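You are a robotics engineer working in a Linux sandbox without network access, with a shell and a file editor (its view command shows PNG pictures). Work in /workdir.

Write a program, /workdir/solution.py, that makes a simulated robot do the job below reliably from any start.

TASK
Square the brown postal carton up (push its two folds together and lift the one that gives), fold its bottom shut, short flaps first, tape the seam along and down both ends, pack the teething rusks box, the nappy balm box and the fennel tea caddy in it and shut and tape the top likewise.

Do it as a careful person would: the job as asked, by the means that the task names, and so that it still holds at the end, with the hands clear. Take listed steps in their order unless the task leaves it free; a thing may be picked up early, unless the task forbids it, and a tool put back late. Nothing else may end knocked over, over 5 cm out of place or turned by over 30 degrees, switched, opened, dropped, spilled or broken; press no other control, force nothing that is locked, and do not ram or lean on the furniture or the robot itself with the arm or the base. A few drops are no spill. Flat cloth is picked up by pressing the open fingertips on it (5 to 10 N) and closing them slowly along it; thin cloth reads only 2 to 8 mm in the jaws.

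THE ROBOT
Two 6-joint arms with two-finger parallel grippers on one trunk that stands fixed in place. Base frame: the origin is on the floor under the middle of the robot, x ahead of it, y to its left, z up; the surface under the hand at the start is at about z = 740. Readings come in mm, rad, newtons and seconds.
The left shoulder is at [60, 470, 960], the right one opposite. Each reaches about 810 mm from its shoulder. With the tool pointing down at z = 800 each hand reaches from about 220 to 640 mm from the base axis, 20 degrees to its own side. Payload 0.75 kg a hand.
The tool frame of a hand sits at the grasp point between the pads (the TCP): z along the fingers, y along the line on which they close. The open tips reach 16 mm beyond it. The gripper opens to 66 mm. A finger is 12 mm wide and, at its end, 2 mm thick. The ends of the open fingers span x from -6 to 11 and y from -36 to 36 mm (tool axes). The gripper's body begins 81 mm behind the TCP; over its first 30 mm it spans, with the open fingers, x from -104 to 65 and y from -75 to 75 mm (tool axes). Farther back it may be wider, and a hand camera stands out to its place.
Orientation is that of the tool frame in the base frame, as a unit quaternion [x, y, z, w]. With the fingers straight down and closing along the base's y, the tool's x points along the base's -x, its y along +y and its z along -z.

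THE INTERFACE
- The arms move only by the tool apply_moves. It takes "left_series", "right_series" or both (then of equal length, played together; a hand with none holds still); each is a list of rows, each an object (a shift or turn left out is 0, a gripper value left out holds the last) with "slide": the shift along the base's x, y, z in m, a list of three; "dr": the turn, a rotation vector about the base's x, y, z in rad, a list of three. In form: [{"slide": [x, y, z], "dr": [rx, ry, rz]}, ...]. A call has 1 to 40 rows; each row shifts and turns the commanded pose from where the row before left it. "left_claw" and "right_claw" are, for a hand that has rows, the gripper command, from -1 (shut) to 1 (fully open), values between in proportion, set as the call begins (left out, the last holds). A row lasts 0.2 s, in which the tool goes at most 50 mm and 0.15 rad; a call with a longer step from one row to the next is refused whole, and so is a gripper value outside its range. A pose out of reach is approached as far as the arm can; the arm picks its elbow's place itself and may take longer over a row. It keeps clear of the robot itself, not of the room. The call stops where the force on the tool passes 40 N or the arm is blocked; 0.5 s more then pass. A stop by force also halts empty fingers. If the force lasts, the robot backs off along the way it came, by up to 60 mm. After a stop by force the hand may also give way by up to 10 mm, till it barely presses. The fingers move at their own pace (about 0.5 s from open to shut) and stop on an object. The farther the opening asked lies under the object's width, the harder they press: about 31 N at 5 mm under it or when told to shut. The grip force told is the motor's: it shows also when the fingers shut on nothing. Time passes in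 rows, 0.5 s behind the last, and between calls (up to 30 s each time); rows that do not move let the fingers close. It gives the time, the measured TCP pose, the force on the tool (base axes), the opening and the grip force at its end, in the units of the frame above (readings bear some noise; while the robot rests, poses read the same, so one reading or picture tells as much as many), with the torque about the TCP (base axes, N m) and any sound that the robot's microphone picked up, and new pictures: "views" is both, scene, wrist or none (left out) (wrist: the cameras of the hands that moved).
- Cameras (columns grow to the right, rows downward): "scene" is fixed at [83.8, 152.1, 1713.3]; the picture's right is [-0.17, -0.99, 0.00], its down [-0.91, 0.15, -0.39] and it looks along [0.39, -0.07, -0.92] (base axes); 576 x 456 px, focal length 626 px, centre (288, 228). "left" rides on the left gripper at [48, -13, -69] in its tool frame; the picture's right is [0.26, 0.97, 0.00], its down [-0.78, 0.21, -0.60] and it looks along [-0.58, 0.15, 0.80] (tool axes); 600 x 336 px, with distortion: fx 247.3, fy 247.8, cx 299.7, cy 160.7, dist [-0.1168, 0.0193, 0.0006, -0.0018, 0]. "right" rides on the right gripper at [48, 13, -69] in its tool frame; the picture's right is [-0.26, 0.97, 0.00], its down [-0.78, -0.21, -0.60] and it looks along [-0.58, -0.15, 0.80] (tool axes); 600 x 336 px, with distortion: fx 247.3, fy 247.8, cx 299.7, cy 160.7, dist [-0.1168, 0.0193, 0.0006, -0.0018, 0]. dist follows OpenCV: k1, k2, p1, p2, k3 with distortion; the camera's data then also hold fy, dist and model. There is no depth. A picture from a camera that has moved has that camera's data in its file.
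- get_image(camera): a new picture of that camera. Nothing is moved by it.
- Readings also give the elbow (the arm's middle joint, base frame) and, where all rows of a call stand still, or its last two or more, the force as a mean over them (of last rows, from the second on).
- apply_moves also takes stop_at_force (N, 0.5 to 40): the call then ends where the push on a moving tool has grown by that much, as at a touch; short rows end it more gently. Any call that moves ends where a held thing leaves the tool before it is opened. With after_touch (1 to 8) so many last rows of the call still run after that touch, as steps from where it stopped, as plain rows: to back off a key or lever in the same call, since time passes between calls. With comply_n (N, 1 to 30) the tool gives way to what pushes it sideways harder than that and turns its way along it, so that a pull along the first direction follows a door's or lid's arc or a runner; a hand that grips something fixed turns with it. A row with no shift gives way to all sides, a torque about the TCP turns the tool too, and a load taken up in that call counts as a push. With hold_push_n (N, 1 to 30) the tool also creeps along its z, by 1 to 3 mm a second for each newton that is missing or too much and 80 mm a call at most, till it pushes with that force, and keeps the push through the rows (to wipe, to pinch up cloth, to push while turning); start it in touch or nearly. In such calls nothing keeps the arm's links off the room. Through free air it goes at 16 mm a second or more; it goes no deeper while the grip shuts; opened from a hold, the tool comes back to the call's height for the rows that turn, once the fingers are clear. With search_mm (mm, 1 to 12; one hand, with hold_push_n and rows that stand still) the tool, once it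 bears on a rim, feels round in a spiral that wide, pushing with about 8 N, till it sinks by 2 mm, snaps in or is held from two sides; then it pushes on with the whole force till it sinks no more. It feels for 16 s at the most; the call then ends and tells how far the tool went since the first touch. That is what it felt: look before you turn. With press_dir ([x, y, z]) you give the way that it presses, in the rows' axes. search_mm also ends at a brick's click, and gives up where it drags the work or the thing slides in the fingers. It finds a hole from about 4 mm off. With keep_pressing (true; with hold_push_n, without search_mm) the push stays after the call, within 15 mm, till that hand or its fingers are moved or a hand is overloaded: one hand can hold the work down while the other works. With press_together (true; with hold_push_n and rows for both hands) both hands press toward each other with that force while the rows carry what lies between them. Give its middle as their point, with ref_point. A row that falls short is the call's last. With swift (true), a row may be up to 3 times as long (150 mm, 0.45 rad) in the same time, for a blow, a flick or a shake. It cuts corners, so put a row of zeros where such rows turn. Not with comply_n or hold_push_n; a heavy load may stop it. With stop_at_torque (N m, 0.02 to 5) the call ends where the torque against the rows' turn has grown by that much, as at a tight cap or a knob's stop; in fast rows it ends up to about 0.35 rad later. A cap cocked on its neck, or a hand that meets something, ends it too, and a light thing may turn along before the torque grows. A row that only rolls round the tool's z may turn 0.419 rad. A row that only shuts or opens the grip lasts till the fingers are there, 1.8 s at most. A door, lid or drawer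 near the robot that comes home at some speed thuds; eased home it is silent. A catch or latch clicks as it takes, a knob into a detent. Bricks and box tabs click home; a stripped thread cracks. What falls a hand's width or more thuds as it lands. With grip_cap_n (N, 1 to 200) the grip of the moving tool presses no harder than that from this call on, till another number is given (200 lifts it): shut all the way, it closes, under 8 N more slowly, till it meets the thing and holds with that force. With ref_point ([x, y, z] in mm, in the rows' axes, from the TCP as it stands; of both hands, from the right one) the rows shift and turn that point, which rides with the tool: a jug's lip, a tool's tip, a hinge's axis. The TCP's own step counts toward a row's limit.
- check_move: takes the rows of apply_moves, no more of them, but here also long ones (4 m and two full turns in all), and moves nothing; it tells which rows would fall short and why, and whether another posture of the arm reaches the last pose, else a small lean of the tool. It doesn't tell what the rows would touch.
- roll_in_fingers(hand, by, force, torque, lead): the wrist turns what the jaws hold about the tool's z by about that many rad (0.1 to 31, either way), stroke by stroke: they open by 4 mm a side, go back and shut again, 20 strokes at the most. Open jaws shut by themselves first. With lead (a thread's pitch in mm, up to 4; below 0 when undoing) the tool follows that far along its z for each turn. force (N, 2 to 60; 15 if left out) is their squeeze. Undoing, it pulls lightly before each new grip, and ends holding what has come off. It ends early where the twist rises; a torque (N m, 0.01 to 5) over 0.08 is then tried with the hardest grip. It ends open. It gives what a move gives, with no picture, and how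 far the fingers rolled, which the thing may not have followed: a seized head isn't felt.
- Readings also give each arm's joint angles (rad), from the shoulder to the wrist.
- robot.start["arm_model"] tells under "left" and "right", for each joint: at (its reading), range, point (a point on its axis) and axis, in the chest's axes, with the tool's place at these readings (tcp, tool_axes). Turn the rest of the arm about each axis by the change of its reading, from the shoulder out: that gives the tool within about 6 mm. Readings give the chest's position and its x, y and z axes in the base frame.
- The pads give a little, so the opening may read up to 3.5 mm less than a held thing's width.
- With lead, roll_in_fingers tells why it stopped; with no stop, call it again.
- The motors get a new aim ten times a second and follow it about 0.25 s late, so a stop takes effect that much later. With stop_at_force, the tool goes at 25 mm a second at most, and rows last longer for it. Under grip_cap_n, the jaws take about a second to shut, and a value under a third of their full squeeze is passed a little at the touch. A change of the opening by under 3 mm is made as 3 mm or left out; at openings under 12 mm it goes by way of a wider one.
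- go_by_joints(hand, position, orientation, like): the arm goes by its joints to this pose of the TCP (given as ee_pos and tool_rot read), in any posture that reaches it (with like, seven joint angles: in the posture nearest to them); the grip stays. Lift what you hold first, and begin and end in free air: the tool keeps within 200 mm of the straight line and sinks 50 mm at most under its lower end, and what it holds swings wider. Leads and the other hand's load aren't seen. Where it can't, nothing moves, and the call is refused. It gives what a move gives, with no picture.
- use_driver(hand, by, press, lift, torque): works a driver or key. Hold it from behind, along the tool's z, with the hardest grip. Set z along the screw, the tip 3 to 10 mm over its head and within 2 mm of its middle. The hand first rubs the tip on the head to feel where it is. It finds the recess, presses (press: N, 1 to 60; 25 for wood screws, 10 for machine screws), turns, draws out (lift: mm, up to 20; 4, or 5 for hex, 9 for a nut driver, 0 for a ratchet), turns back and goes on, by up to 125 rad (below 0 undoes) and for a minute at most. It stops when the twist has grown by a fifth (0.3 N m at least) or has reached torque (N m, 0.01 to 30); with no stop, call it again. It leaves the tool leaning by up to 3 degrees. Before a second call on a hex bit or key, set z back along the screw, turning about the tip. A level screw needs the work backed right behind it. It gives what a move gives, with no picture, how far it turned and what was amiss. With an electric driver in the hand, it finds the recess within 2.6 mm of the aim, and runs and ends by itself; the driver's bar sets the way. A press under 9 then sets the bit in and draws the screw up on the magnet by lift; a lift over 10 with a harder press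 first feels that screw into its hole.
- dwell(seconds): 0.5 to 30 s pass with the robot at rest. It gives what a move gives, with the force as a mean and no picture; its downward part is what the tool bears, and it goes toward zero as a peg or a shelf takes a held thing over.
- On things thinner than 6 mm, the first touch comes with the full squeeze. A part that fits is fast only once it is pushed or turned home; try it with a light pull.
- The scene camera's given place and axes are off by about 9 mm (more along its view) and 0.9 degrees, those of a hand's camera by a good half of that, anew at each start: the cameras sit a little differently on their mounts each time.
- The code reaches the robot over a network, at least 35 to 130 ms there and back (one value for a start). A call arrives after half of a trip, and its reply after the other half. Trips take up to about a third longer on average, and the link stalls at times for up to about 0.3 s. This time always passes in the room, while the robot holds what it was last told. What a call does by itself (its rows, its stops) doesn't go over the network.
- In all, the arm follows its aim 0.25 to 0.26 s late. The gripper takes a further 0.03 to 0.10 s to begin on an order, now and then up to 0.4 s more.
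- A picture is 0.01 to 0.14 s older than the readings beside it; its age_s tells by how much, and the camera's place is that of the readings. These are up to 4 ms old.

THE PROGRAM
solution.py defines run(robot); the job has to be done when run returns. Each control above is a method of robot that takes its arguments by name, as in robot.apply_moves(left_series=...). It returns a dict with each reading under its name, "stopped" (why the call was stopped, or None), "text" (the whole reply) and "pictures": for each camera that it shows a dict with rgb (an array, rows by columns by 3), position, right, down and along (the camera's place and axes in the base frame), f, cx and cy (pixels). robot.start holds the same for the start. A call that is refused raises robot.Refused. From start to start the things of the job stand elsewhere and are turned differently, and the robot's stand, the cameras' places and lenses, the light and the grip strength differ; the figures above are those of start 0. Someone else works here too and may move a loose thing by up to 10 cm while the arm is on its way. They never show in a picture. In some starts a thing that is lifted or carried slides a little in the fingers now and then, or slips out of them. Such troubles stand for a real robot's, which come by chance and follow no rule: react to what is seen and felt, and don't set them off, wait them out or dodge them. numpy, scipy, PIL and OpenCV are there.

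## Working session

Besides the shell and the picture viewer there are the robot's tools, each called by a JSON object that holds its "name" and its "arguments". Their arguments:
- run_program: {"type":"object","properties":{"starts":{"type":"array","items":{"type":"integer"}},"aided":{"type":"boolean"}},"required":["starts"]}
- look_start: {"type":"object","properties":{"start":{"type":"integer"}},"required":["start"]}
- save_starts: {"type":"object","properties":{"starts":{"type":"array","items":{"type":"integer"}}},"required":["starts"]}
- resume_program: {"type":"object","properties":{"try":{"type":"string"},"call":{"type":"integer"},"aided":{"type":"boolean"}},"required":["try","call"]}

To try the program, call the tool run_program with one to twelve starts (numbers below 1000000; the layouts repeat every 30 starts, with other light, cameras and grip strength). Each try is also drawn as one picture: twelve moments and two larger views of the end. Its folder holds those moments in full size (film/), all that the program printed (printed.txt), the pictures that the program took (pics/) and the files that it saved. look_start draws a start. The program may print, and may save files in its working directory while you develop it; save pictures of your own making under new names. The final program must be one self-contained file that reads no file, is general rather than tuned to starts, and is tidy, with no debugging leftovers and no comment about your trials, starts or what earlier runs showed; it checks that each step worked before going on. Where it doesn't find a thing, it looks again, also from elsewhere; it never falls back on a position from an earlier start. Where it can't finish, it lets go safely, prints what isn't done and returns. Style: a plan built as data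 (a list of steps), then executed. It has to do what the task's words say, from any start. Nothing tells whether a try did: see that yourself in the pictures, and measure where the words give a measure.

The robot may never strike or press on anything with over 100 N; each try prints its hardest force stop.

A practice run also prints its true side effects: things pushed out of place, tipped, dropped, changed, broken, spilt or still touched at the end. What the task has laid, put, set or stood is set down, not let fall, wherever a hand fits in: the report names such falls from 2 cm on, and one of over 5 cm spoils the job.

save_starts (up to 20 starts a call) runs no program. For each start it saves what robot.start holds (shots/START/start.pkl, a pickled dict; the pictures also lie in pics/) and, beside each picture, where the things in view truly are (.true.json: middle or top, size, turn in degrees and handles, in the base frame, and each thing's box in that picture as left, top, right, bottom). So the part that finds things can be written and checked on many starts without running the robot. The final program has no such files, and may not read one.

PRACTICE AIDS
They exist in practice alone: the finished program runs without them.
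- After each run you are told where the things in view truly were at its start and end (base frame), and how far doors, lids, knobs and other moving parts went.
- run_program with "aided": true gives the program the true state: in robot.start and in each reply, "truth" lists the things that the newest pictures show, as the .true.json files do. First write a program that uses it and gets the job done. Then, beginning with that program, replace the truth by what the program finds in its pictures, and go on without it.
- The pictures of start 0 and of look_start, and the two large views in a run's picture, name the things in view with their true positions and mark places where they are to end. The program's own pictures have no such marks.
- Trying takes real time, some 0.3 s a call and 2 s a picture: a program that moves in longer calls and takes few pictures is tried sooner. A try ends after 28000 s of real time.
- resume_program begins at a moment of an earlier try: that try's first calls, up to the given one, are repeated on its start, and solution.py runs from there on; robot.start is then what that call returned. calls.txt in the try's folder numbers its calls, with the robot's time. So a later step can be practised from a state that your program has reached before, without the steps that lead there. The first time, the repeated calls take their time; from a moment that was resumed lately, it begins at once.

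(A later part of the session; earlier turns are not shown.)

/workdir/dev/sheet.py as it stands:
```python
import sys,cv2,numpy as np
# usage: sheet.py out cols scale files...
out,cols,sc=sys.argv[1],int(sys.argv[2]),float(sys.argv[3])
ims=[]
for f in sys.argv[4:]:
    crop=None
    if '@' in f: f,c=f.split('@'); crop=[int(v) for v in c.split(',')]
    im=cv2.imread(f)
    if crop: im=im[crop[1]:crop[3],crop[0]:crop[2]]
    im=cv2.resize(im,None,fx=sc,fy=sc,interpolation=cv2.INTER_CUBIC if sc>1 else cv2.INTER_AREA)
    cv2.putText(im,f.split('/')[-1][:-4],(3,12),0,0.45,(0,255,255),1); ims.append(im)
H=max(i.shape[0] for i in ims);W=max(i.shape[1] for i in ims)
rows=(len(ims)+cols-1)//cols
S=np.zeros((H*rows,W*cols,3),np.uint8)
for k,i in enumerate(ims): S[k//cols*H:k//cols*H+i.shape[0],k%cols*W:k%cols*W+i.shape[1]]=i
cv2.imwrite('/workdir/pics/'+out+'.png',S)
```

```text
truly, at the start (base frame, mm): brown postal carton middle [459.0, 12.0, 742.0], turned -97.0 degrees; teething rusks box middle [496.0, 339.0, 779.0], turned -68.0 degrees; brown postal carton inside top [415.0, 18.0, 828.0], turned -97.0 degrees; nappy balm box middle [334.0, 275.0, 761.0], turned -64.0 degrees; fennel tea caddy middle [416.0, 307.0, 780.0], turned -68.0 degrees; brown postal carton front bottom flap middle [366.0, 23.0, 742.0], turned to 0.0 degrees (shut 90.0, open 0.0); brown postal carton left bottom flap middle [374.0, 58.0, 749.0], turned to 0.0 degrees (shut 90.0, open 0.0); brown postal carton back bottom flap middle [346.0, -145.0, 752.0], turned to 0.0 degrees (shut 90.0, open 0.0); brown postal carton left wall middle [463.0, 47.0, 749.0], turned to 2.0 degrees (shut 90.0, open 0.0); brown postal carton back wall middle [439.0, -156.0, 752.0], turned to 178.0 degrees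 (shut 90.0, open 0.0); cream goods tray middle [417.0, 308.0, 747.0], turned -68.0 degrees; brown postal carton left top flap middle [553.0, 36.0, 749.0], turned to 0.0 degrees (shut 90.0, open 0.0); brown postal carton front top flap middle [552.0, 1.0, 742.0], turned to 0.0 degrees (shut 90.0, open 0.0); brown postal carton back top flap middle [532.0, -168.0, 752.0], turned to 0.0 degrees (shut 90.0, open 0.0)
truly, at the end (base frame, mm): brown postal carton middle [459.0, 12.0, 742.0], turned -97.0 degrees; teething rusks box middle [496.0, 339.0, 779.0], turned -68.0 degrees; brown postal carton inside top [415.0, 18.0, 828.0], turned -97.0 degrees; nappy balm box middle [334.0, 275.0, 761.0], turned -64.0 degrees; fennel tea caddy middle [416.0, 307.0, 780.0], turned -68.0 degrees; cream goods tray middle [417.0, 308.0, 747.0], turned -68.0 degrees; red tape gun middle [396.0, -389.0, 769.0], turned 12.0 degrees; brown postal carton left bottom flap middle [374.0, 58.0, 749.0], turned to 0.0 degrees (shut 90.0, open 0.0); brown postal carton right bottom flap middle [345.0, -181.0, 745.0], turned to -0.0 degrees (shut 90.0, open 0.0); brown postal carton left wall middle [463.0, 47.0, 749.0], turned to 2.0 degrees (shut 90.0, open 0.0); brown postal carton right wall middle [435.0, -192.0, 745.0], turned to 2.0 degrees (shut 90.0, open 0.0); brown postal carton back bottom flap middle [346.0, -145.0, 752.0], turned to 0.0 degrees (shut 90.0, open 0.0); brown postal carton front bottom flap middle [366.0, 23.0, 742.0], turned to 0.0 degrees (shut 90.0, open 0.0); brown postal carton back wall middle [439.0, -156.0, 752.0], turned to 178.0 degrees (shut 90.0, open 0.0); brown postal carton left top flap middle [553.0, 36.0, 749.0], turned to 0.0 degrees (shut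 90.0, open 0.0); brown postal carton right top flap middle [524.0, -202.0, 745.0], turned to -0.0 degrees (shut 90.0, open 0.0)
truly, parts that move: brown postal carton front bottom flap turns from 90 (shut) to 0 (open) degrees: 0 at the start, 0 to 0 on the way, 0 at the end; brown postal carton left bottom flap turns from 90 (shut) to 0 (open) degrees: 0 at the start, 0 to 0 on the way, 0 at the end; brown postal carton back bottom flap turns from 90 (shut) to 0 (open) degrees: 0 at the start, 0 to 0 on the way, 0 at the end; brown postal carton left wall turns from 90 (shut) to 0 (open) degrees: 2 at the start, 2 to 2 on the way, 2 at the end; brown postal carton back wall turns from 90 (shut) to 0 (open) degrees: 178 at the start, 178 to 178 on the way, 178 at the end; brown postal carton left top flap turns from 90 (shut) to 0 (open) degrees: 0 at the start, 0 to 0 on the way, 0 at the end; brown postal carton front top flap turns from 90 (shut) to 0 (open) degrees: 0 at the start, 0 to 0 on the way, 0 at the end; brown postal carton back top flap turns from 90 (shut) to 0 (open) degrees: 0 at the start, 0 to 0 on the way, 0 at the end
Traceback (most recent call last):
  File "solution.py", line 534, in run
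    for up in (200, 80): pair(b, f, [(up,)], free='lr', tail=2, views='wrist' if up > 100 else 'both'); b.truth()
                         ~~~~^^^^^^^^^^^^^^^^^^^^^^^^^^^^^^^^^^^^^^^^^^^^^^^^^^^^^^^^^^^^^^^^^^^^^^^^^
  File "solution.py", line 283, in pair
    def pair(b, f, W, **kw): return b.go(**{h: [f(s, *w) for w in W] for h, s in HAND}, **kw)
                                    ~~~~^^^^^^^^^^^^^^^^^^^^^^^^^^^^^^^^^^^^^^^^^^^^^^^^^^^^^
  File "solution.py", line 95, in go
    if q1 is None: log('!! reach', tag, h, p); raise RuntimeError('reach ' + tag)
                                               ^^^^^^^^^^^^^^^^^^^^^^^^^^^^^^^^^^
RuntimeError: reach

start 43: the program ran to its end; ended at 30 s after 13 calls; force stops 0; side effects: none; picture: runs/076_start43/film.png
truly, at the start (base frame, mm): teething rusks box middle [510.0, 250.0, 779.0], turned -99.0 degrees; brown postal carton inside top [309.0, -3.0, 828.0], turned -85.0 degrees; nappy balm box middle [337.0, 277.0, 761.0], turned -95.0 degrees; fennel tea caddy middle [424.0, 264.0, 780.0], turned -99.0 degrees; brown postal carton left wall middle [350.0, 36.0, 749.0], turned to 2.0 degrees (shut 90.0, open 0.0); cream goods tray middle [426.0, 263.0, 747.0], turned -99.0 degrees; brown postal carton left bottom flap middle [261.0, 28.0, 749.0], turned to 0.0 degrees (shut 90.0, open 0.0); brown postal carton front bottom flap middle [260.0, -8.0, 742.0], turned to 0.0 degrees (shut 90.0, open 0.0); brown postal carton left top flap middle [440.0, 44.0, 749.0], turned to 0.0 degrees (shut 90.0, open 0.0); brown postal carton front top flap middle [447.0, 9.0, 742.0], turned to 0.0 degrees (shut 90.0, open 0.0); brown postal carton back wall middle [368.0, -169.0, 752.0], turned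 to 178.0 degrees (shut 90.0, open 0.0); brown postal carton back bottom flap middle [275.0, -177.0, 752.0], turned to 0.0 degrees (shut 90.0, open 0.0); brown postal carton back top flap middle [462.0, -160.0, 752.0], turned to 0.0 degrees (shut 90.0, open 0.0); red tape gun middle [358.0, -369.0, 769.0], turned 15.0 degrees
truly, at the end (base frame, mm): teething rusks box middle [510.0, 250.0, 779.0], turned -99.0 degrees; brown postal carton inside top [309.0, -3.0, 828.0], turned -85.0 degrees; nappy balm box middle [337.0, 277.0, 761.0], turned -95.0 degrees; fennel tea caddy middle [424.0, 264.0, 780.0], turned -99.0 degrees; brown postal carton left wall middle [350.0, 36.0, 749.0], turned to 2.0 degrees (shut 90.0, open 0.0); brown postal carton back wall middle [368.0, -169.0, 752.0], turned to 178.0 degrees (shut 90.0, open 0.0); brown postal carton left bottom flap middle [261.0, 28.0, 749.0], turned to 0.0 degrees (shut 90.0, open 0.0); brown postal carton left top flap middle [440.0, 44.0, 749.0], turned to 0.0 degrees (shut 90.0, open 0.0); brown postal carton back bottom flap middle [275.0, -177.0, 752.0], turned to 0.0 degrees (shut 90.0, open 0.0); brown postal carton back top flap middle [462.0, -160.0, 752.0], turned to 0.0 degrees (shut 90.0, open 0.0); brown postal carton front bottom flap middle [260.0, -8.0, 742.0], turned to 0.0 degrees (shut 90.0, open 0.0); brown postal carton front top flap middle [447.0, 9.0, 742.0], turned to 0.0 degrees (shut 90.0, open 0.0); red tape gun middle [358.0, -369.0, 769.0], turned 15.0 degrees; cream goods tray middle [426.0, 263.0, 747.0], turned -99.0 degrees; postal carton leaflet middle [784.0, -49.0, 873.0], turned -77.0 degrees
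truly, parts that move: brown postal carton left wall turns from 90 (shut) to 0 (open) degrees: 2 at the start, 2 to 2 on the way, 2 at the end; brown postal carton left bottom flap turns from 90 (shut) to 0 (open) degrees: 0 at the start, 0 to 0 on the way, 0 at the end; brown postal carton front bottom flap turns from 90 (shut) to 0 (open) degrees: 0 at the start, 0 to 0 on the way, 0 at the end; brown postal carton left top flap turns from 90 (shut) to 0 (open) degrees: 0 at the start, 0 to 0 on the way, 0 at the end; brown postal carton front top flap turns from 90 (shut) to 0 (open) degrees: 0 at the start, 0 to 0 on the way, 0 at the end; brown postal carton back wall turns from 90 (shut) to 0 (open) degrees: 178 at the start, 178 to 178 on the way, 178 at the end; brown postal carton back bottom flap turns from 90 (shut) to 0 (open) degrees: 0 at the start, 0 to 0 on the way, 0 at the end; brown postal carton back top flap turns from 90 (shut) to 0 (open) degrees: 0 at the start, 0 to 0 on the way, 0 at the end

start 48: the program crashed; ended at 24 s after 11 calls; force stops 0; side effects: none; picture: runs/076_start48/film.png
truly, at the start (base frame, mm): brown postal carton middle [456.0, 6.0, 742.0], turned -94.0 degrees; teething rusks box middle [562.0, 277.0, 779.0], turned -87.0 degrees; brown postal carton inside top [412.0, 9.0, 828.0], turned -94.0 degrees; nappy balm box middle [388.0, 269.0, 761.0], turned -83.0 degrees; fennel tea caddy middle [475.0, 273.0, 780.0], turned -87.0 degrees; brown postal carton back bottom flap middle [350.0, -156.0, 752.0], turned to 0.0 degrees (shut 90.0, open 0.0); brown postal carton front bottom flap middle [363.0, 13.0, 742.0], turned to 0.0 degrees (shut 90.0, open 0.0); brown postal carton back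 wall middle [443.0, -164.0, 752.0], turned to 178.0 degrees (shut 90.0, open 0.0); brown postal carton left bottom flap middle [370.0, 48.0, 749.0], turned to 0.0 degrees (shut 90.0, open 0.0); brown postal carton left wall middle [459.0, 41.0, 749.0], turned to 2.0 degrees (shut 90.0, open 0.0); cream goods tray middle [477.0, 273.0, 747.0], turned -87.0 degrees; brown postal carton back top flap middle [537.0, -171.0, 752.0], turned to 0.0 degrees (shut 90.0, open 0.0); brown postal carton front top flap middle [550.0, -2.0, 742.0], turned to 0.0 degrees (shut 90.0, open 0.0); brown postal carton left top flap middle [549.0, 34.0, 749.0], turned to 0.0 degrees (shut 90.0, open 0.0); red tape gun middle [406.0, -402.0, 769.0], turned 35.0 degrees; postal carton leaflet middle [765.0, -167.0, 873.0], turned -106.0 degrees
truly, at the end (base frame, mm): brown postal carton middle [456.0, 6.0, 742.0], turned -94.0 degrees; teething rusks box middle [562.0, 277.0, 779.0], turned -87.0 degrees; brown postal carton inside top [412.0, 9.0, 828.0], turned -94.0 degrees; nappy balm box middle [388.0, 269.0, 761.0], turned -83.0 degrees; fennel tea caddy middle [475.0, 273.0, 780.0], turned -87.0 degrees; cream goods tray middle [477.0, 273.0, 747.0], turned -87.0 degrees; red tape gun middle [406.0, -402.0, 769.0], turned 35.0 degrees; brown postal carton left wall middle [459.0, 41.0, 749.0], turned to 2.0 degrees (shut 90.0, open 0.0); brown postal carton right bottom flap middle [351.0, -192.0, 745.0], turned to -0.0 degrees (shut 90.0, open 0.0); brown postal carton left bottom flap middle [370.0, 48.0, 749.0], turned to 0.0 degrees (shut 90.0, open 0.0); brown postal carton left top flap middle [549.0, 34.0, 749.0], turned to 0.0 degrees (shut 90.0, open 0.0); brown postal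 carton back bottom flap middle [350.0, -156.0, 752.0], turned to 0.0 degrees (shut 90.0, open 0.0); brown postal carton front bottom flap middle [363.0, 13.0, 742.0], turned to 0.0 degrees (shut 90.0, open 0.0); brown postal carton front top flap middle [550.0, -2.0, 742.0], turned to 0.0 degrees (shut 90.0, open 0.0); brown postal carton back wall middle [443.0, -164.0, 752.0], turned to 178.0 degrees (shut 90.0, open 0.0); brown postal carton back top flap middle [537.0, -171.0, 752.0], turned to 0.0 degrees (shut 90.0, open 0.0)
truly, parts that move: brown postal carton back bottom flap turns from 90 (shut) to 0 (open) degrees: 0 at the start, 0 to 0 on the way, 0 at the end; brown postal carton front bottom flap turns from 90 (shut) to 0 (open) degrees: 0 at the start, 0 to 0 on the way, 0 at the end; brown postal carton back wall turns from 90 (shut) to 0 (open) degrees: 178 at the start, 178 to 178 on the way, 178 at the end; brown postal carton left bottom flap turns from 90 (shut) to 0 (open) degrees: 0 at the start, 0 to 0 on the way, 0 at the end; brown postal carton left wall turns from 90 (shut) to 0 (open) degrees: 2 at the start, 2 to 2 on the way, 2 at the end; brown postal carton back top flap turns from 90 (shut) to 0 (open) degrees: 0 at the start, 0 to 0 on the way, 0 at the end; brown postal carton front top flap turns from 90 (shut) to 0 (open) degrees: 0 at the start, 0 to 0 on the way, 0 at the end; brown postal carton left top flap turns from 90 (shut) to 0 (open) degrees: 0 at the start, 0 to 0 on the way, 0 at the end
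Traceback (most recent call last):
  File "solution.py", line 534, in run
    for up in (200, 80): pair(b, f, [(up,)], free='lr', tail=2, views='wrist' if up > 100 else 'both'); b.truth()
                         ~~~~^^^^^^^^^^^^^^^^^^^^^^^^^^^^^^^^^^^^^^^^^^^^^^^^^^^^^^^^^^^^^^^^^^^^^^^^^
  File "solution.py", line 283, in pair
    def pair(b, f, W, **kw): return b.go(**{h: [f(s, *w) for w in W] for h, s in HAND}, **kw)
                                    ~~~~^^^^^^^^^^^^^^^^^^^^^^^^^^^^^^^^^^^^^^^^^^^^^^^^^^^^^
  File "solution.py", line 95, in go
    if q1 is None: log('!! reach', tag, h, p); raise RuntimeError('reach ' + tag)
                                               ^^^^^^^^^^^^^^^^^^^^^^^^^^^^^^^^^^
RuntimeError: reach

start 49: the program ran to its end; ended at 31 s after 13 calls; force stops 0; side effects: none; picture: runs/076_start49/film.png
truly, at the start (base frame, mm): brown postal carton middle [368.0, 42.0, 742.0], turned -70.0 degrees; teething rusks box middle [489.0, 304.0, 779.0], turned -82.0 degrees; brown postal carton inside top [326.0, 27.0, 828.0], turned -70.0 degrees; nappy balm box middle [316.0, 279.0, 761.0], turned -78.0 degrees; fennel tea caddy middle [403.0, 291.0, 780.0], turned -82.0 degrees; cream goods tray middle [405.0, 292.0, 747.0], turned -82.0 degrees; brown postal carton left bottom flap middle [272.0, 45.0, 749.0], turned to 0.0 degrees (shut 90.0, open 0.0); brown postal carton front bottom flap middle [280.0, 10.0, 742.0], turned to 0.0 degrees (shut 90.0, open 0.0); brown postal carton left wall middle [357.0, 75.0, 749.0], turned to 2.0 degrees (shut 90.0, open 0.0); brown postal carton back bottom flap middle [337.0, -150.0, 752.0], turned to 0.0 degrees (shut 90.0, open 0.0); brown postal carton back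 wall middle [425.0, -118.0, 752.0], turned to 178.0 degrees (shut 90.0, open 0.0); brown postal carton left top flap middle [441.0, 105.0, 749.0], turned to 0.0 degrees (shut 90.0, open 0.0); brown postal carton front top flap middle [457.0, 73.0, 742.0], turned to 0.0 degrees (shut 90.0, open 0.0); brown postal carton back top flap middle [514.0, -87.0, 752.0], turned to 0.0 degrees (shut 90.0, open 0.0)
truly, at the end (base frame, mm): teething rusks box middle [489.0, 304.0, 779.0], turned -82.0 degrees; brown postal carton inside top [326.0, 27.0, 828.0], turned -70.0 degrees; nappy balm box middle [316.0, 279.0, 761.0], turned -78.0 degrees; fennel tea caddy middle [403.0, 291.0, 780.0], turned -82.0 degrees; brown postal carton back wall middle [425.0, -118.0, 752.0], turned to 178.0 degrees (shut 90.0, open 0.0); brown postal carton left wall middle [357.0, 75.0, 749.0], turned to 2.0 degrees (shut 90.0, open 0.0); brown postal carton left bottom flap middle [272.0, 45.0, 749.0], turned to 0.0 degrees (shut 90.0, open 0.0); brown postal carton back top flap middle [514.0, -87.0, 752.0], turned to 0.0 degrees (shut 90.0, open 0.0); brown postal carton left top flap middle [441.0, 105.0, 749.0], turned to 0.0 degrees (shut 90.0, open 0.0); brown postal carton back bottom flap middle [337.0, -150.0, 752.0], turned to 0.0 degrees (shut 90.0, open 0.0); brown postal carton front bottom flap middle [280.0, 10.0, 742.0], turned to 0.0 degrees (shut 90.0, open 0.0); brown postal carton front top flap middle [457.0, 73.0, 742.0], turned to 0.0 degrees (shut 90.0, open 0.0); cream goods tray middle [405.0, 292.0, 747.0], turned -82.0 degrees; red tape gun middle [507.0, -360.0, 769.0], turned -16.0 degrees; postal carton leaflet middle [774.0, 36.0, 873.0], turned -74.0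 degrees
truly, parts that move: brown postal carton left bottom flap turns from 90 (shut) to 0 (open) degrees: 0 at the start, 0 to 0 on the way, 0 at the end; brown postal carton front bottom flap turns from 90 (shut) to 0 (open) degrees: 0 at the start, 0 to 0 on the way, 0 at the end; brown postal carton left wall turns from 90 (shut) to 0 (open) degrees: 2 at the start, 2 to 2 on the way, 2 at the end; brown postal carton back bottom flap turns from 90 (shut) to 0 (open) degrees: 0 at the start, 0 to 0 on the way, 0 at the end; brown postal carton back wall turns from 90 (shut) to 0 (open) degrees: 178 at the start, 178 to 178 on the way, 178 at the end; brown postal carton left top flap turns from 90 (shut) to 0 (open) degrees: 0 at the start, 0 to 0 on the way, 0 at the end; brown postal carton front top flap turns from 90 (shut) to 0 (open) degrees: 0 at the start, 0 to 0 on the way, 0 at the end; brown postal carton back top flap turns from 90 (shut) to 0 (open) degrees: 0 at the start, 0 to 0 on the way, 0 at the end
```

```bash
cd /workdir; grep -E "grip|STOP|!!" runs/076*/log.txt | cut -c1-120; ls runs/076_start30/pics | grep png | tr '\n' ' '
```

```text
runs/076_start30/log.txt:grip 26.2 26.0
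runs/076_start31/log.txt:grip 23.0 23.2
runs/076_start34/log.txt:grip 22.9 23.7
runs/076_start36/log.txt:grip 25.6 25.7
runs/076_start37/log.txt:grip 26.3 25.7
runs/076_start39/log.txt:grip 20.2 20.4
runs/076_start42/log.txt:grip 25.8 25.8
runs/076_start42/log.txt:!! reach left [458.8 55.9 967.4]
runs/076_start43/log.txt:grip 17.7 18.1
runs/076_start48/log.txt:grip 25.7 25.5
runs/076_start48/log.txt:!! reach left [460.2 65.1 966.8]
runs/076_start49/log.txt:grip 18.4 19.6
000_left.png 000_right.png 000_scene.png 001_scene.png 002_left.png 002_right.png 003_left.png 003_right.png 005_left.png 005_right.png 007_left.png 009_left.png 011_left.png 012_left.png 015_left.png 015_right.png 017_left.png 017_right.png 017_scene.png 
```

```bash
cd /workdir
P=runs/076_start31/pics; python3 dev/sheet.py a 3 0.75 $P/002_left.png $P/003_left.png $P/005_left.png $P/009_left.png $P/012_left.png $P/015_left.png $P/002_right.png $P/003_right.png $P/005_right.png; ls $P | grep png | tr '\n' ' '
```

```text
000_left.png 000_right.png 000_scene.png 001_scene.png 002_left.png 002_right.png 003_left.png 003_right.png 005_left.png 005_right.png 007_left.png 009_left.png 011_left.png 013_left.png 015_left.png 015_right.png 017_left.png 017_right.png 017_scene.png [ WARN:0@0.059] global loadsave.cpp:275 findDecoder imread_('runs/076_start31/pics/012_left.png'): can't open/read file: check file path/integrity
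Traceback (most recent call last):
  File "/workdir/dev/sheet.py", line 10, in <module>
    im=cv2.resize(im,None,fx=sc,fy=sc,interpolation=cv2.INTER_CUBIC if sc>1 else cv2.INTER_AREA)
cv2.error: OpenCV(4.12.0) /io/opencv/modules/imgproc/src/resize.cpp:4208: error: (-215:Assertion failed) !ssize.empty() in function 'resize'
```

View /workdir/pics/a.png

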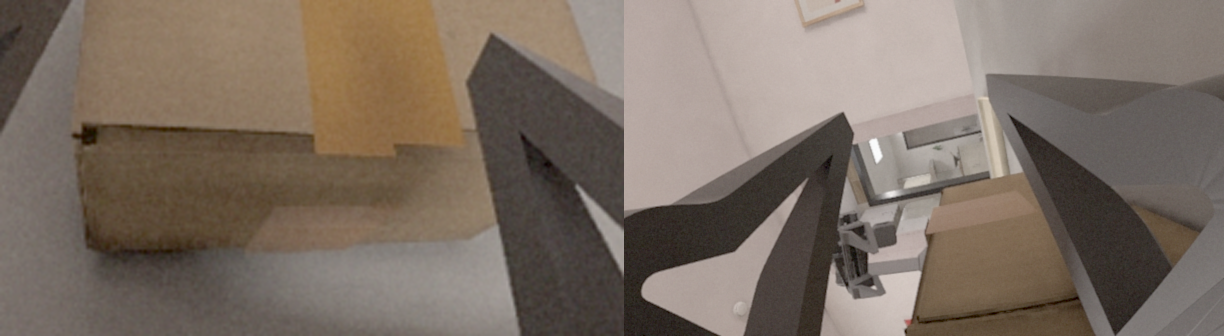

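```bash
cd /workdir; P=runs/076_start31/pics; python3 dev/sheet.py a 3 0.75 $P/002_left.png $P/003_left.png $P/005_left.png $P/009_left.png $P/013_left.png $P/015_left.png $P/002_right.png $P/003_right.png $P/005_right.png
```

```text
(no output)
```

View /workdir/pics/a.png

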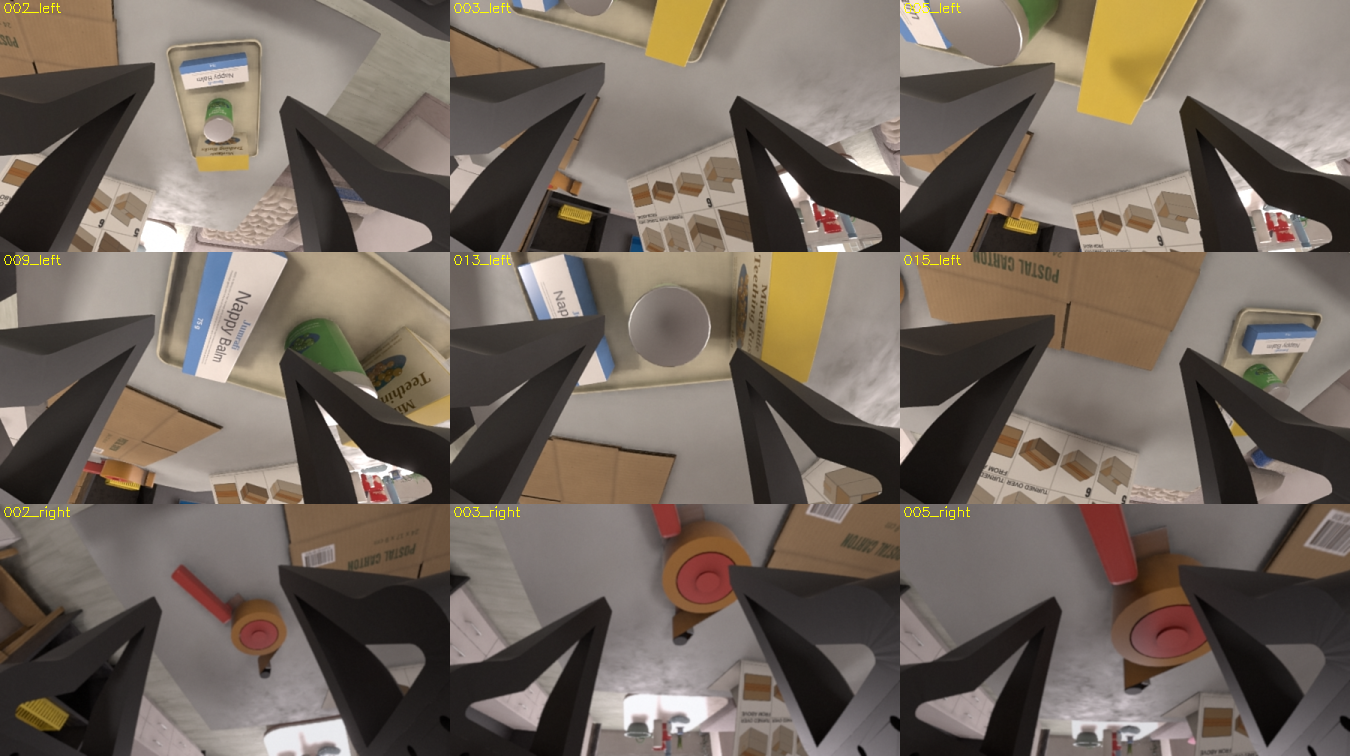

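```bash
cd /workdir/dev; cat FILES; wc -l *.py; cat lib1.py
```

```text
lib1.py sq.py gun.py st.py fo.py tp.py fl.py pk.py tc.py m.py
    1 cfg.py
   27 dry.py
    8 e1.py
   26 e2.py
   28 e3.py
   37 e4.py
   25 e5.py
    5 e6.py
   14 e7.py
   32 fitj.py
   24 fitk.py
   38 fl.py
   68 fo.py
   38 fo_old.py
   16 gaps.py
   36 geo.py
   22 gun.py
    8 ld.py
  119 lib0.py
  165 lib1.py
   18 m.py
   22 pk.py
   12 plot.py
  128 see.py
   16 sheet.py
   69 sq.py
   49 sq_old.py
   20 st.py
   45 tc.py
   53 tp.py
   14 vt.py
 1183 total
import numpy as np, cv2, json, time, pickle
from scipy.spatial.transform import Rotation as Rot
np.set_printoptions(precision=1, suppress=True, linewidth=200)
A = lambda *v: np.array(v, float)
def unit(v):
    v = np.asarray(v, float); return v / np.linalg.norm(v)
def rot(axis, deg): return Rot.from_rotvec(unit(axis) * np.radians(deg)).as_matrix()
X, Y, Z = np.eye(3)
DOWN = np.diag([-1., 1., -1.])
def frame(z, y):
    z = unit(z); y = unit(np.asarray(y, float) - z * np.dot(y, z)); return np.column_stack([np.cross(y, z), y, z])
def framex(z, x):
    z = unit(z); x = unit(np.asarray(x, float) - z * np.dot(x, z)); return np.column_stack([x, np.cross(z, x), z])
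def rv(R): return Rot.from_matrix(R).as_rotvec()
def RV(v): return Rot.from_rotvec(v).as_matrix()
def Ry(a): c, s = np.cos(a), np.sin(a); return np.array([[c, 0, s], [0, 1, 0], [-s, 0, c]])
def Rz(a): c, s = np.cos(a), np.sin(a); return np.array([[c, -s, 0], [s, c, 0], [0, 0, 1]])
sind = lambda a: np.sin(np.radians(a)); cosd = lambda a: np.cos(np.radians(a))
SG = {'left': -1, 'right': 1}
LIM = np.array([[-3.05, 3.05], [-1.81, 1.22], [0.035, 3.1], [-3.05, 3.05], [-1.83, 2.19], [-3.05, 3.05]])
def fk(h, q, full=False):
    s = SG[h]; S = A(60, -470 * s, 960); R1 = Rz(s * q[0])
    E = S + R1 @ Ry(q[1]) @ A(59.55, 0, 300); R3 = R1 @ Ry(q[1] + q[2]); W = E + R3 @ A(0, 0, 300)
    R4 = R3 @ Rz(s * q[3]); R = R4 @ Ry(q[4]) @ Rz(s * q[5]); p = W + R @ A(0, 0, 199.7)
    if not full: return p, R
    ax = [s * Z, R1[:, 1], R1[:, 1], s * R3[:, 2], R4[:, 1], s * R[:, 2]]; pt = [S, S, E, W, W, W]
    J = np.array([np.r_[np.cross(a, p - o) / 1000, a] for a, o in zip(ax, pt)]).T
    return p, R, J, E, W
def ik(h, p, R, near=None):
    s = SG[h]; d = np.asarray(p) - R @ A(0, 0, 199.7) - A(60, -470 * s, 960)
    q1 = np.arctan2(d[1], d[0]); r = np.hypot(d[0], d[1]); D = np.hypot(r, d[2]); a, b = 305.85, 300.
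    c = (D * D - a * a - b * b) / (2 * a * b)
    if abs(c) > 1: return None
    e = np.arccos(c); t = np.arctan2(r, d[2]) - np.arctan2(b * np.sin(e), a + b * c)
    q2 = t - 0.196; q3 = e + 0.196
    M = (Rz(q1) @ Ry(q2 + q3)).T @ R
    q5 = np.arccos(np.clip(M[2, 2], -1, 1)); q4 = np.arctan2(M[1, 2], M[0, 2]); q6 = np.arctan2(M[2, 1], -M[2, 0])
    sols = [A(s * q1, q2, q3, s * q4, q5, s * q6), A(s * q1, q2, q3, s * (q4 + np.pi), -q5, s * (q6 + np.pi))]
    ref = np.zeros(6) if near is None else near
    for q in sols: q[[3, 5]] = ref[[3, 5]] + (q[[3, 5]] - ref[[3, 5]] + np.pi) % (2 * np.pi) - np.pi
    return min(sols, key=lambda q: np.abs(q - ref)[3:].sum())
LOG = []
def log(*a):
    with open('log.txt', 'a') as f: f.write(' '.join(' '.join(str(x) for x in a).split()).replace('[ ', '[') + '\n')
LAG = np.radians([0.16, 0.55, 0.38, 0.17, 0.14, 0.15])
STIFF = A(80, 220, 180, 25, 40, 15)
LAG0 = np.radians([.13, .25, .23, .2, .15, .17]); LAG1 = A(0, .5, .3, 0, 0, .2)
def sag(h, q):
    p, R, J, E, W = fk(h, q, True); S = A(60, -470 * SG[h], 960)
    g = lambda c, o, j: np.cross(c - o, Z) @ J[3:, j] / 1000
    return np.radians([0, 1.1 * g(E, S, 1) + 1.2 * g(W, S, 1) + 0.5 * g(p, S, 1), 0.4 * g(W, E, 2) + 1.2 * g(p, E, 2), 2.2 * g(p, W, 3), 1.2 * g(p, W, 4), 0])
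def load(h, q, F, at=np.zeros(3)):
    p, R, J = fk(h, q, True)[:3]; return J.T @ np.r_[F, np.cross(R @ at, F) / 1000] / STIFF
class Bot:
    def __init__(s, robot):
        s.r = robot; s.last = robot.start; s.n = 0; s.cmd = {}; s.aim = {}; s.way = {}; s.F = {}; s.carry = {h: np.zeros(3) for h in SG}
        s.com = {h: np.zeros(3) for h in SG}; s.pt = {h: np.zeros(3) for h in SG}; s.mem = {}
        for h in SG:
            s.cmd[h] = s.pose(h); s.way[h] = np.zeros(6); s.F[h] = np.zeros(3); s.aim[h] = s.servo(h, ik(h, *s.pose(h), s.q(h)))
        if 'STATE' in globals(): s.__dict__.update(pickle.loads(STATE))
        s.keep()
    def keep(s):
        with open('states.pkl', 'ab') as f: pickle.dump({'bot': pickle.dumps({k: getattr(s, k) for k in ('cmd', 'aim', 'way', 'F', 'carry', 'com', 'pt', 'mem')}), **{k: v for k, v in s.last.items() if k not in ('pictures', 'text')}}, f)
    def pose(s, h):
        return np.array(s.last[h + '_ee_pos'], float), Rot.from_quat(s.last[h + '_tool_rot']).as_matrix()
    def q(s, h): return np.delete(A(*s.last[h + '_joint angles']), 2)
    def servo(s, h, q, push=0):
        give = sag(h, q) + load(h, q, s.carry[h], s.com[h]) + push
        return fk(h, q + give + (LAG0 + LAG1 * np.abs(give)) * s.way[h])
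    def nudge(s, h, d, gain=.7):
        s.aim[h] = (s.aim[h][0] + gain * d * (d @ (s.pose(h)[0] - s.cmd[h][0])), s.aim[h][1])
    def sync(s, h, gain=0.7):
        (p, R), (pc, Rc), (pa, Ra) = s.pose(h), s.cmd[h], s.aim[h]
        s.aim[h] = (pa + gain * (p - pc), RV(gain * rv(R @ Rc.T)) @ Ra)
    def go(s, left=None, right=None, v=30., w=0.11, tail=0, tag='', free='', fr=3., **kw):
        T = {h: t for h, t in (('left', left), ('right', right)) if t is not None}
        T = {h: (t if isinstance(t, list) else [t]) for h, t in T.items()}
        rows = {h: [] for h in T}; cm = {h: [] for h in T}; start = dict(s.cmd); Fs = dict(s.F)
        for k in range(max(len(t) for t in T.values())):
            d = {}; P0 = dict(s.cmd); F0 = dict(s.F)
            for h in T:
                p0, R0 = s.cmd[h]
                p1, R1, *F = T[h][min(k, len(T[h]) - 1)]; s.F[h] = np.array(F[0], float) if F else np.zeros(3)
                p1 = p0 if p1 is None else np.array(p1, float); R1 = R0 if R1 is None else R1
                d[h] = (p1 - p0, rv(R1 @ R0.T)); s.cmd[h] = (p1, R1)
            n = int(np.ceil(max(max(np.linalg.norm(a) / v, np.linalg.norm(b) / w, np.linalg.norm(s.F[h] - F0[h]) / fr, 1) for h, (a, b) in d.items())))
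            for h in T:
                cm[h] += [(P0[h][0] + d[h][0] * i / n, RV(d[h][1] * i / n) @ P0[h][1], F0[h] + (s.F[h] - F0[h]) * i / n) for i in range(1, n + 1)]
        for h in T:
            q = ik(h, *start[h], s.q(h)); bad = False
            if q is None: q = s.q(h)
            qt = q + load(h, q, Fs[h], s.pt[h])
            for p, R, F in cm[h] + cm[h][-1:] * tail:
                q1 = ik(h, p, R, q)
                if q1 is None: log('!! reach', tag, h, p); raise RuntimeError('reach ' + tag)
                if not bad and ((q1 < LIM[:, 0]).any() or (q1 > LIM[:, 1]).any() or np.abs(q1 - q).max() > 0.5): log('!! joints', tag, h, p, np.degrees(q), np.degrees(q1)); bad = True
                q = q1; q1 = q + load(h, q, F, s.pt[h]); s.way[h] = np.clip(s.way[h] + (q1 - qt) / np.radians(0.15), -1, 1); qt = q1
                pa, Ra = s.servo(h, q, qt - q)
                dp, dr = pa - s.aim[h][0], rv(Ra @ s.aim[h][1].T)
                dp = np.round(dp * min(1, 49 / (np.linalg.norm(dp) + 1e-9)), 1); dr = np.round(dr * min(1, 0.147 / (np.linalg.norm(dr) + 1e-9)), 3)
                s.aim[h] = (s.aim[h][0] + dp, RV(dr) @ s.aim[h][1])
                rows[h].append({'slide': list(np.round(dp / 1000, 4)), 'dr': list(dr)})
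        n = len(rows[h]); views = kw.pop('views', None)
        for i in range(0, n, 40):
            k2 = dict(kw)
            if views and i + 40 >= n: k2['views'] = views
            if hasattr(type(s.r), 'dry'): s.r.dry(s, T, cm); s.n += 1; continue
            s.last = s.r.apply_moves(**{h + '_series': rows[h][i:i + 40] for h in T}, **k2); s.n += 1
            if s.last['stopped']:
                log('STOP', s.last['stopped']); s.mem['stops'] = s.mem.get('stops', 0) + 1
                if s.mem['stops'] > 2: raise RuntimeError('stops')
                break
        for k in s.last:
            if not any(w in k for w in ('left', 'right', 'chest', 'text', 'time_s', 'stopped', 'truth', 'pictures', 'stops', 'arm_model', 'heard')) or 'short' in k: log('  >>', k, s.last[k])
        for h in T:
            s.show(h, tag)
            if not s.last['stopped'] and h[0] in free: s.sync(h)
        if s.last['stopped']:
            for h in SG: s.aim[h] = s.cmd[h] = s.pose(h); s.F[h] = np.zeros(3)
        s.keep(); return s.last
    def swing(s, left=None, right=None, **kw):
        T = {}
        for h, t in (('left', left), ('right', right)):
            if t is not None:
                q0 = ik(h, *s.cmd[h], s.q(h)); q1 = ik(h, *t[:2], A(0, 0, 0, 0, 1.5, 0))
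                if q1[4] < 0: q1 = ik(h, *t[:2], q1 + A(0, 0, 0, np.pi, 0, np.pi))
                q1[3:] = (q1[3:] + np.pi) % (2 * np.pi) - np.pi; T[h] = (q0, q1)
        n = 2 + int(max(np.abs(a - c).max() for a, c in T.values()) / .2)
        return s.go(**{h: [fk(h, a + (c - a) * t) for t in np.linspace(0, 1, n)[1:]] for h, (a, c) in T.items()}, **kw)
    def show(s, h, tag=''):
        p, R = s.pose(h)
        if not getattr(s, 'quiet', 0): log(s.n, tag, h[0], p.round().astype(int), 'e', p - s.cmd[h][0], '%.1f' % np.degrees(np.linalg.norm(rv(R @ s.cmd[h][1].T))), 'F', A(*s.last[h + '_force']).round().astype(int), *(('w', s.last[h + '_grip_width'], 'q', np.degrees(s.q(h)).round().astype(int)) if getattr(s, 'more', 0) else ()))
    def truth(s, old=1):
        T = {t['name'].replace('brown postal carton', 'c'): t for t in s.last['truth']}
        M = s.mem.setdefault('T', {}); M.update({k: t for k, t in T.items() if k[:2] != 'c '})
        return {**M, **T} if old else T
    def carton(s):
        T = s.truth(0); P, Q, D, E = [], [], [], []
        for k, sg in (('c left wall', 0), ('c right wall', 0), ('c back wall', 1)):
            if k in T: s.th = 180 - T[k]['now'] if sg else T[k]['now']
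        th = getattr(s, 'th', 90); d = A(cosd(th), 0, sind(th))
        mid = dict(front=-86.75 * d, back=86.75 * d, left=-121.75 * X, right=121.75 * X); ax = dict(front=-X, back=X, left=d, right=-d); s.flaps = {}
        for k, t in T.items():
            w = k.split()
            if k == 'c': P.append(mid['front']); Q.append(t['centre'])
            elif w[0] == 'c' and w[-1] == 'wall': P.append(mid[w[1]]); Q.append(t['centre'])
            elif w[0] == 'c' and w[-1] == 'flap':
                e = 1 if w[2] == 'top' else -1; s.flaps[w[1][0] + w[2][0]] = t['now']
                P.append(mid[w[1]] + e * Y * (47 if w[1] in ('left', 'right') else 50.5)); Q.append(t['pivot']); D.append(-e * ax[w[1]] * 60); E.append(A(*t['axis']) * 60)
        if len(P) < 2 or not D: return None
        P, Q = np.array(P), np.array(Q); R = Rot.align_vectors(np.r_[Q - Q.mean(0), E], np.r_[P - P.mean(0), D])[0].as_matrix()
        return Q.mean(0) - R @ P.mean(0), R
    def state(s):
        c = s.carton()
        if c is None: return log('    carton unseen')
        G, R = c; k = np.argmax(np.abs(R[2])); up = R[:, k] * np.sign(R[2, k])
        log('    carton', G.round().astype(int), 'yaw %.1f' % np.degrees(np.arctan2(R[1, 0], R[0, 0])), 'up', '-+'[int(R[2, k] > 0)] + 'uvw'[k], np.degrees(up[:2]), 'th %.0f' % s.th, ' '.join('%s:%.0f' % kv for kv in sorted(s.flaps.items()) if abs(kv[1]) > 1.5))
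def look(hand, eye, target, up=Z):
    sg = 1 if hand == 'right' else -1
    C = np.column_stack([A(-0.26 * sg, 0.97, 0), A(-0.78, -0.21 * sg, -0.6), A(-0.58, -0.15 * sg, 0.8)])
    u, _, vt = np.linalg.svd(C); C = u @ vt
    al = unit(np.asarray(target, float) - eye); dn = unit(-np.asarray(up, float) + al * np.dot(up, al))
    R = np.column_stack([np.cross(dn, al), dn, al]) @ C.T
    return np.asarray(eye, float) - R @ A(48, 13 * sg, -69), R
def tip(p, R, *F): return (np.asarray(p, float) - R @ A(0, 0, 16), R, *F)
```

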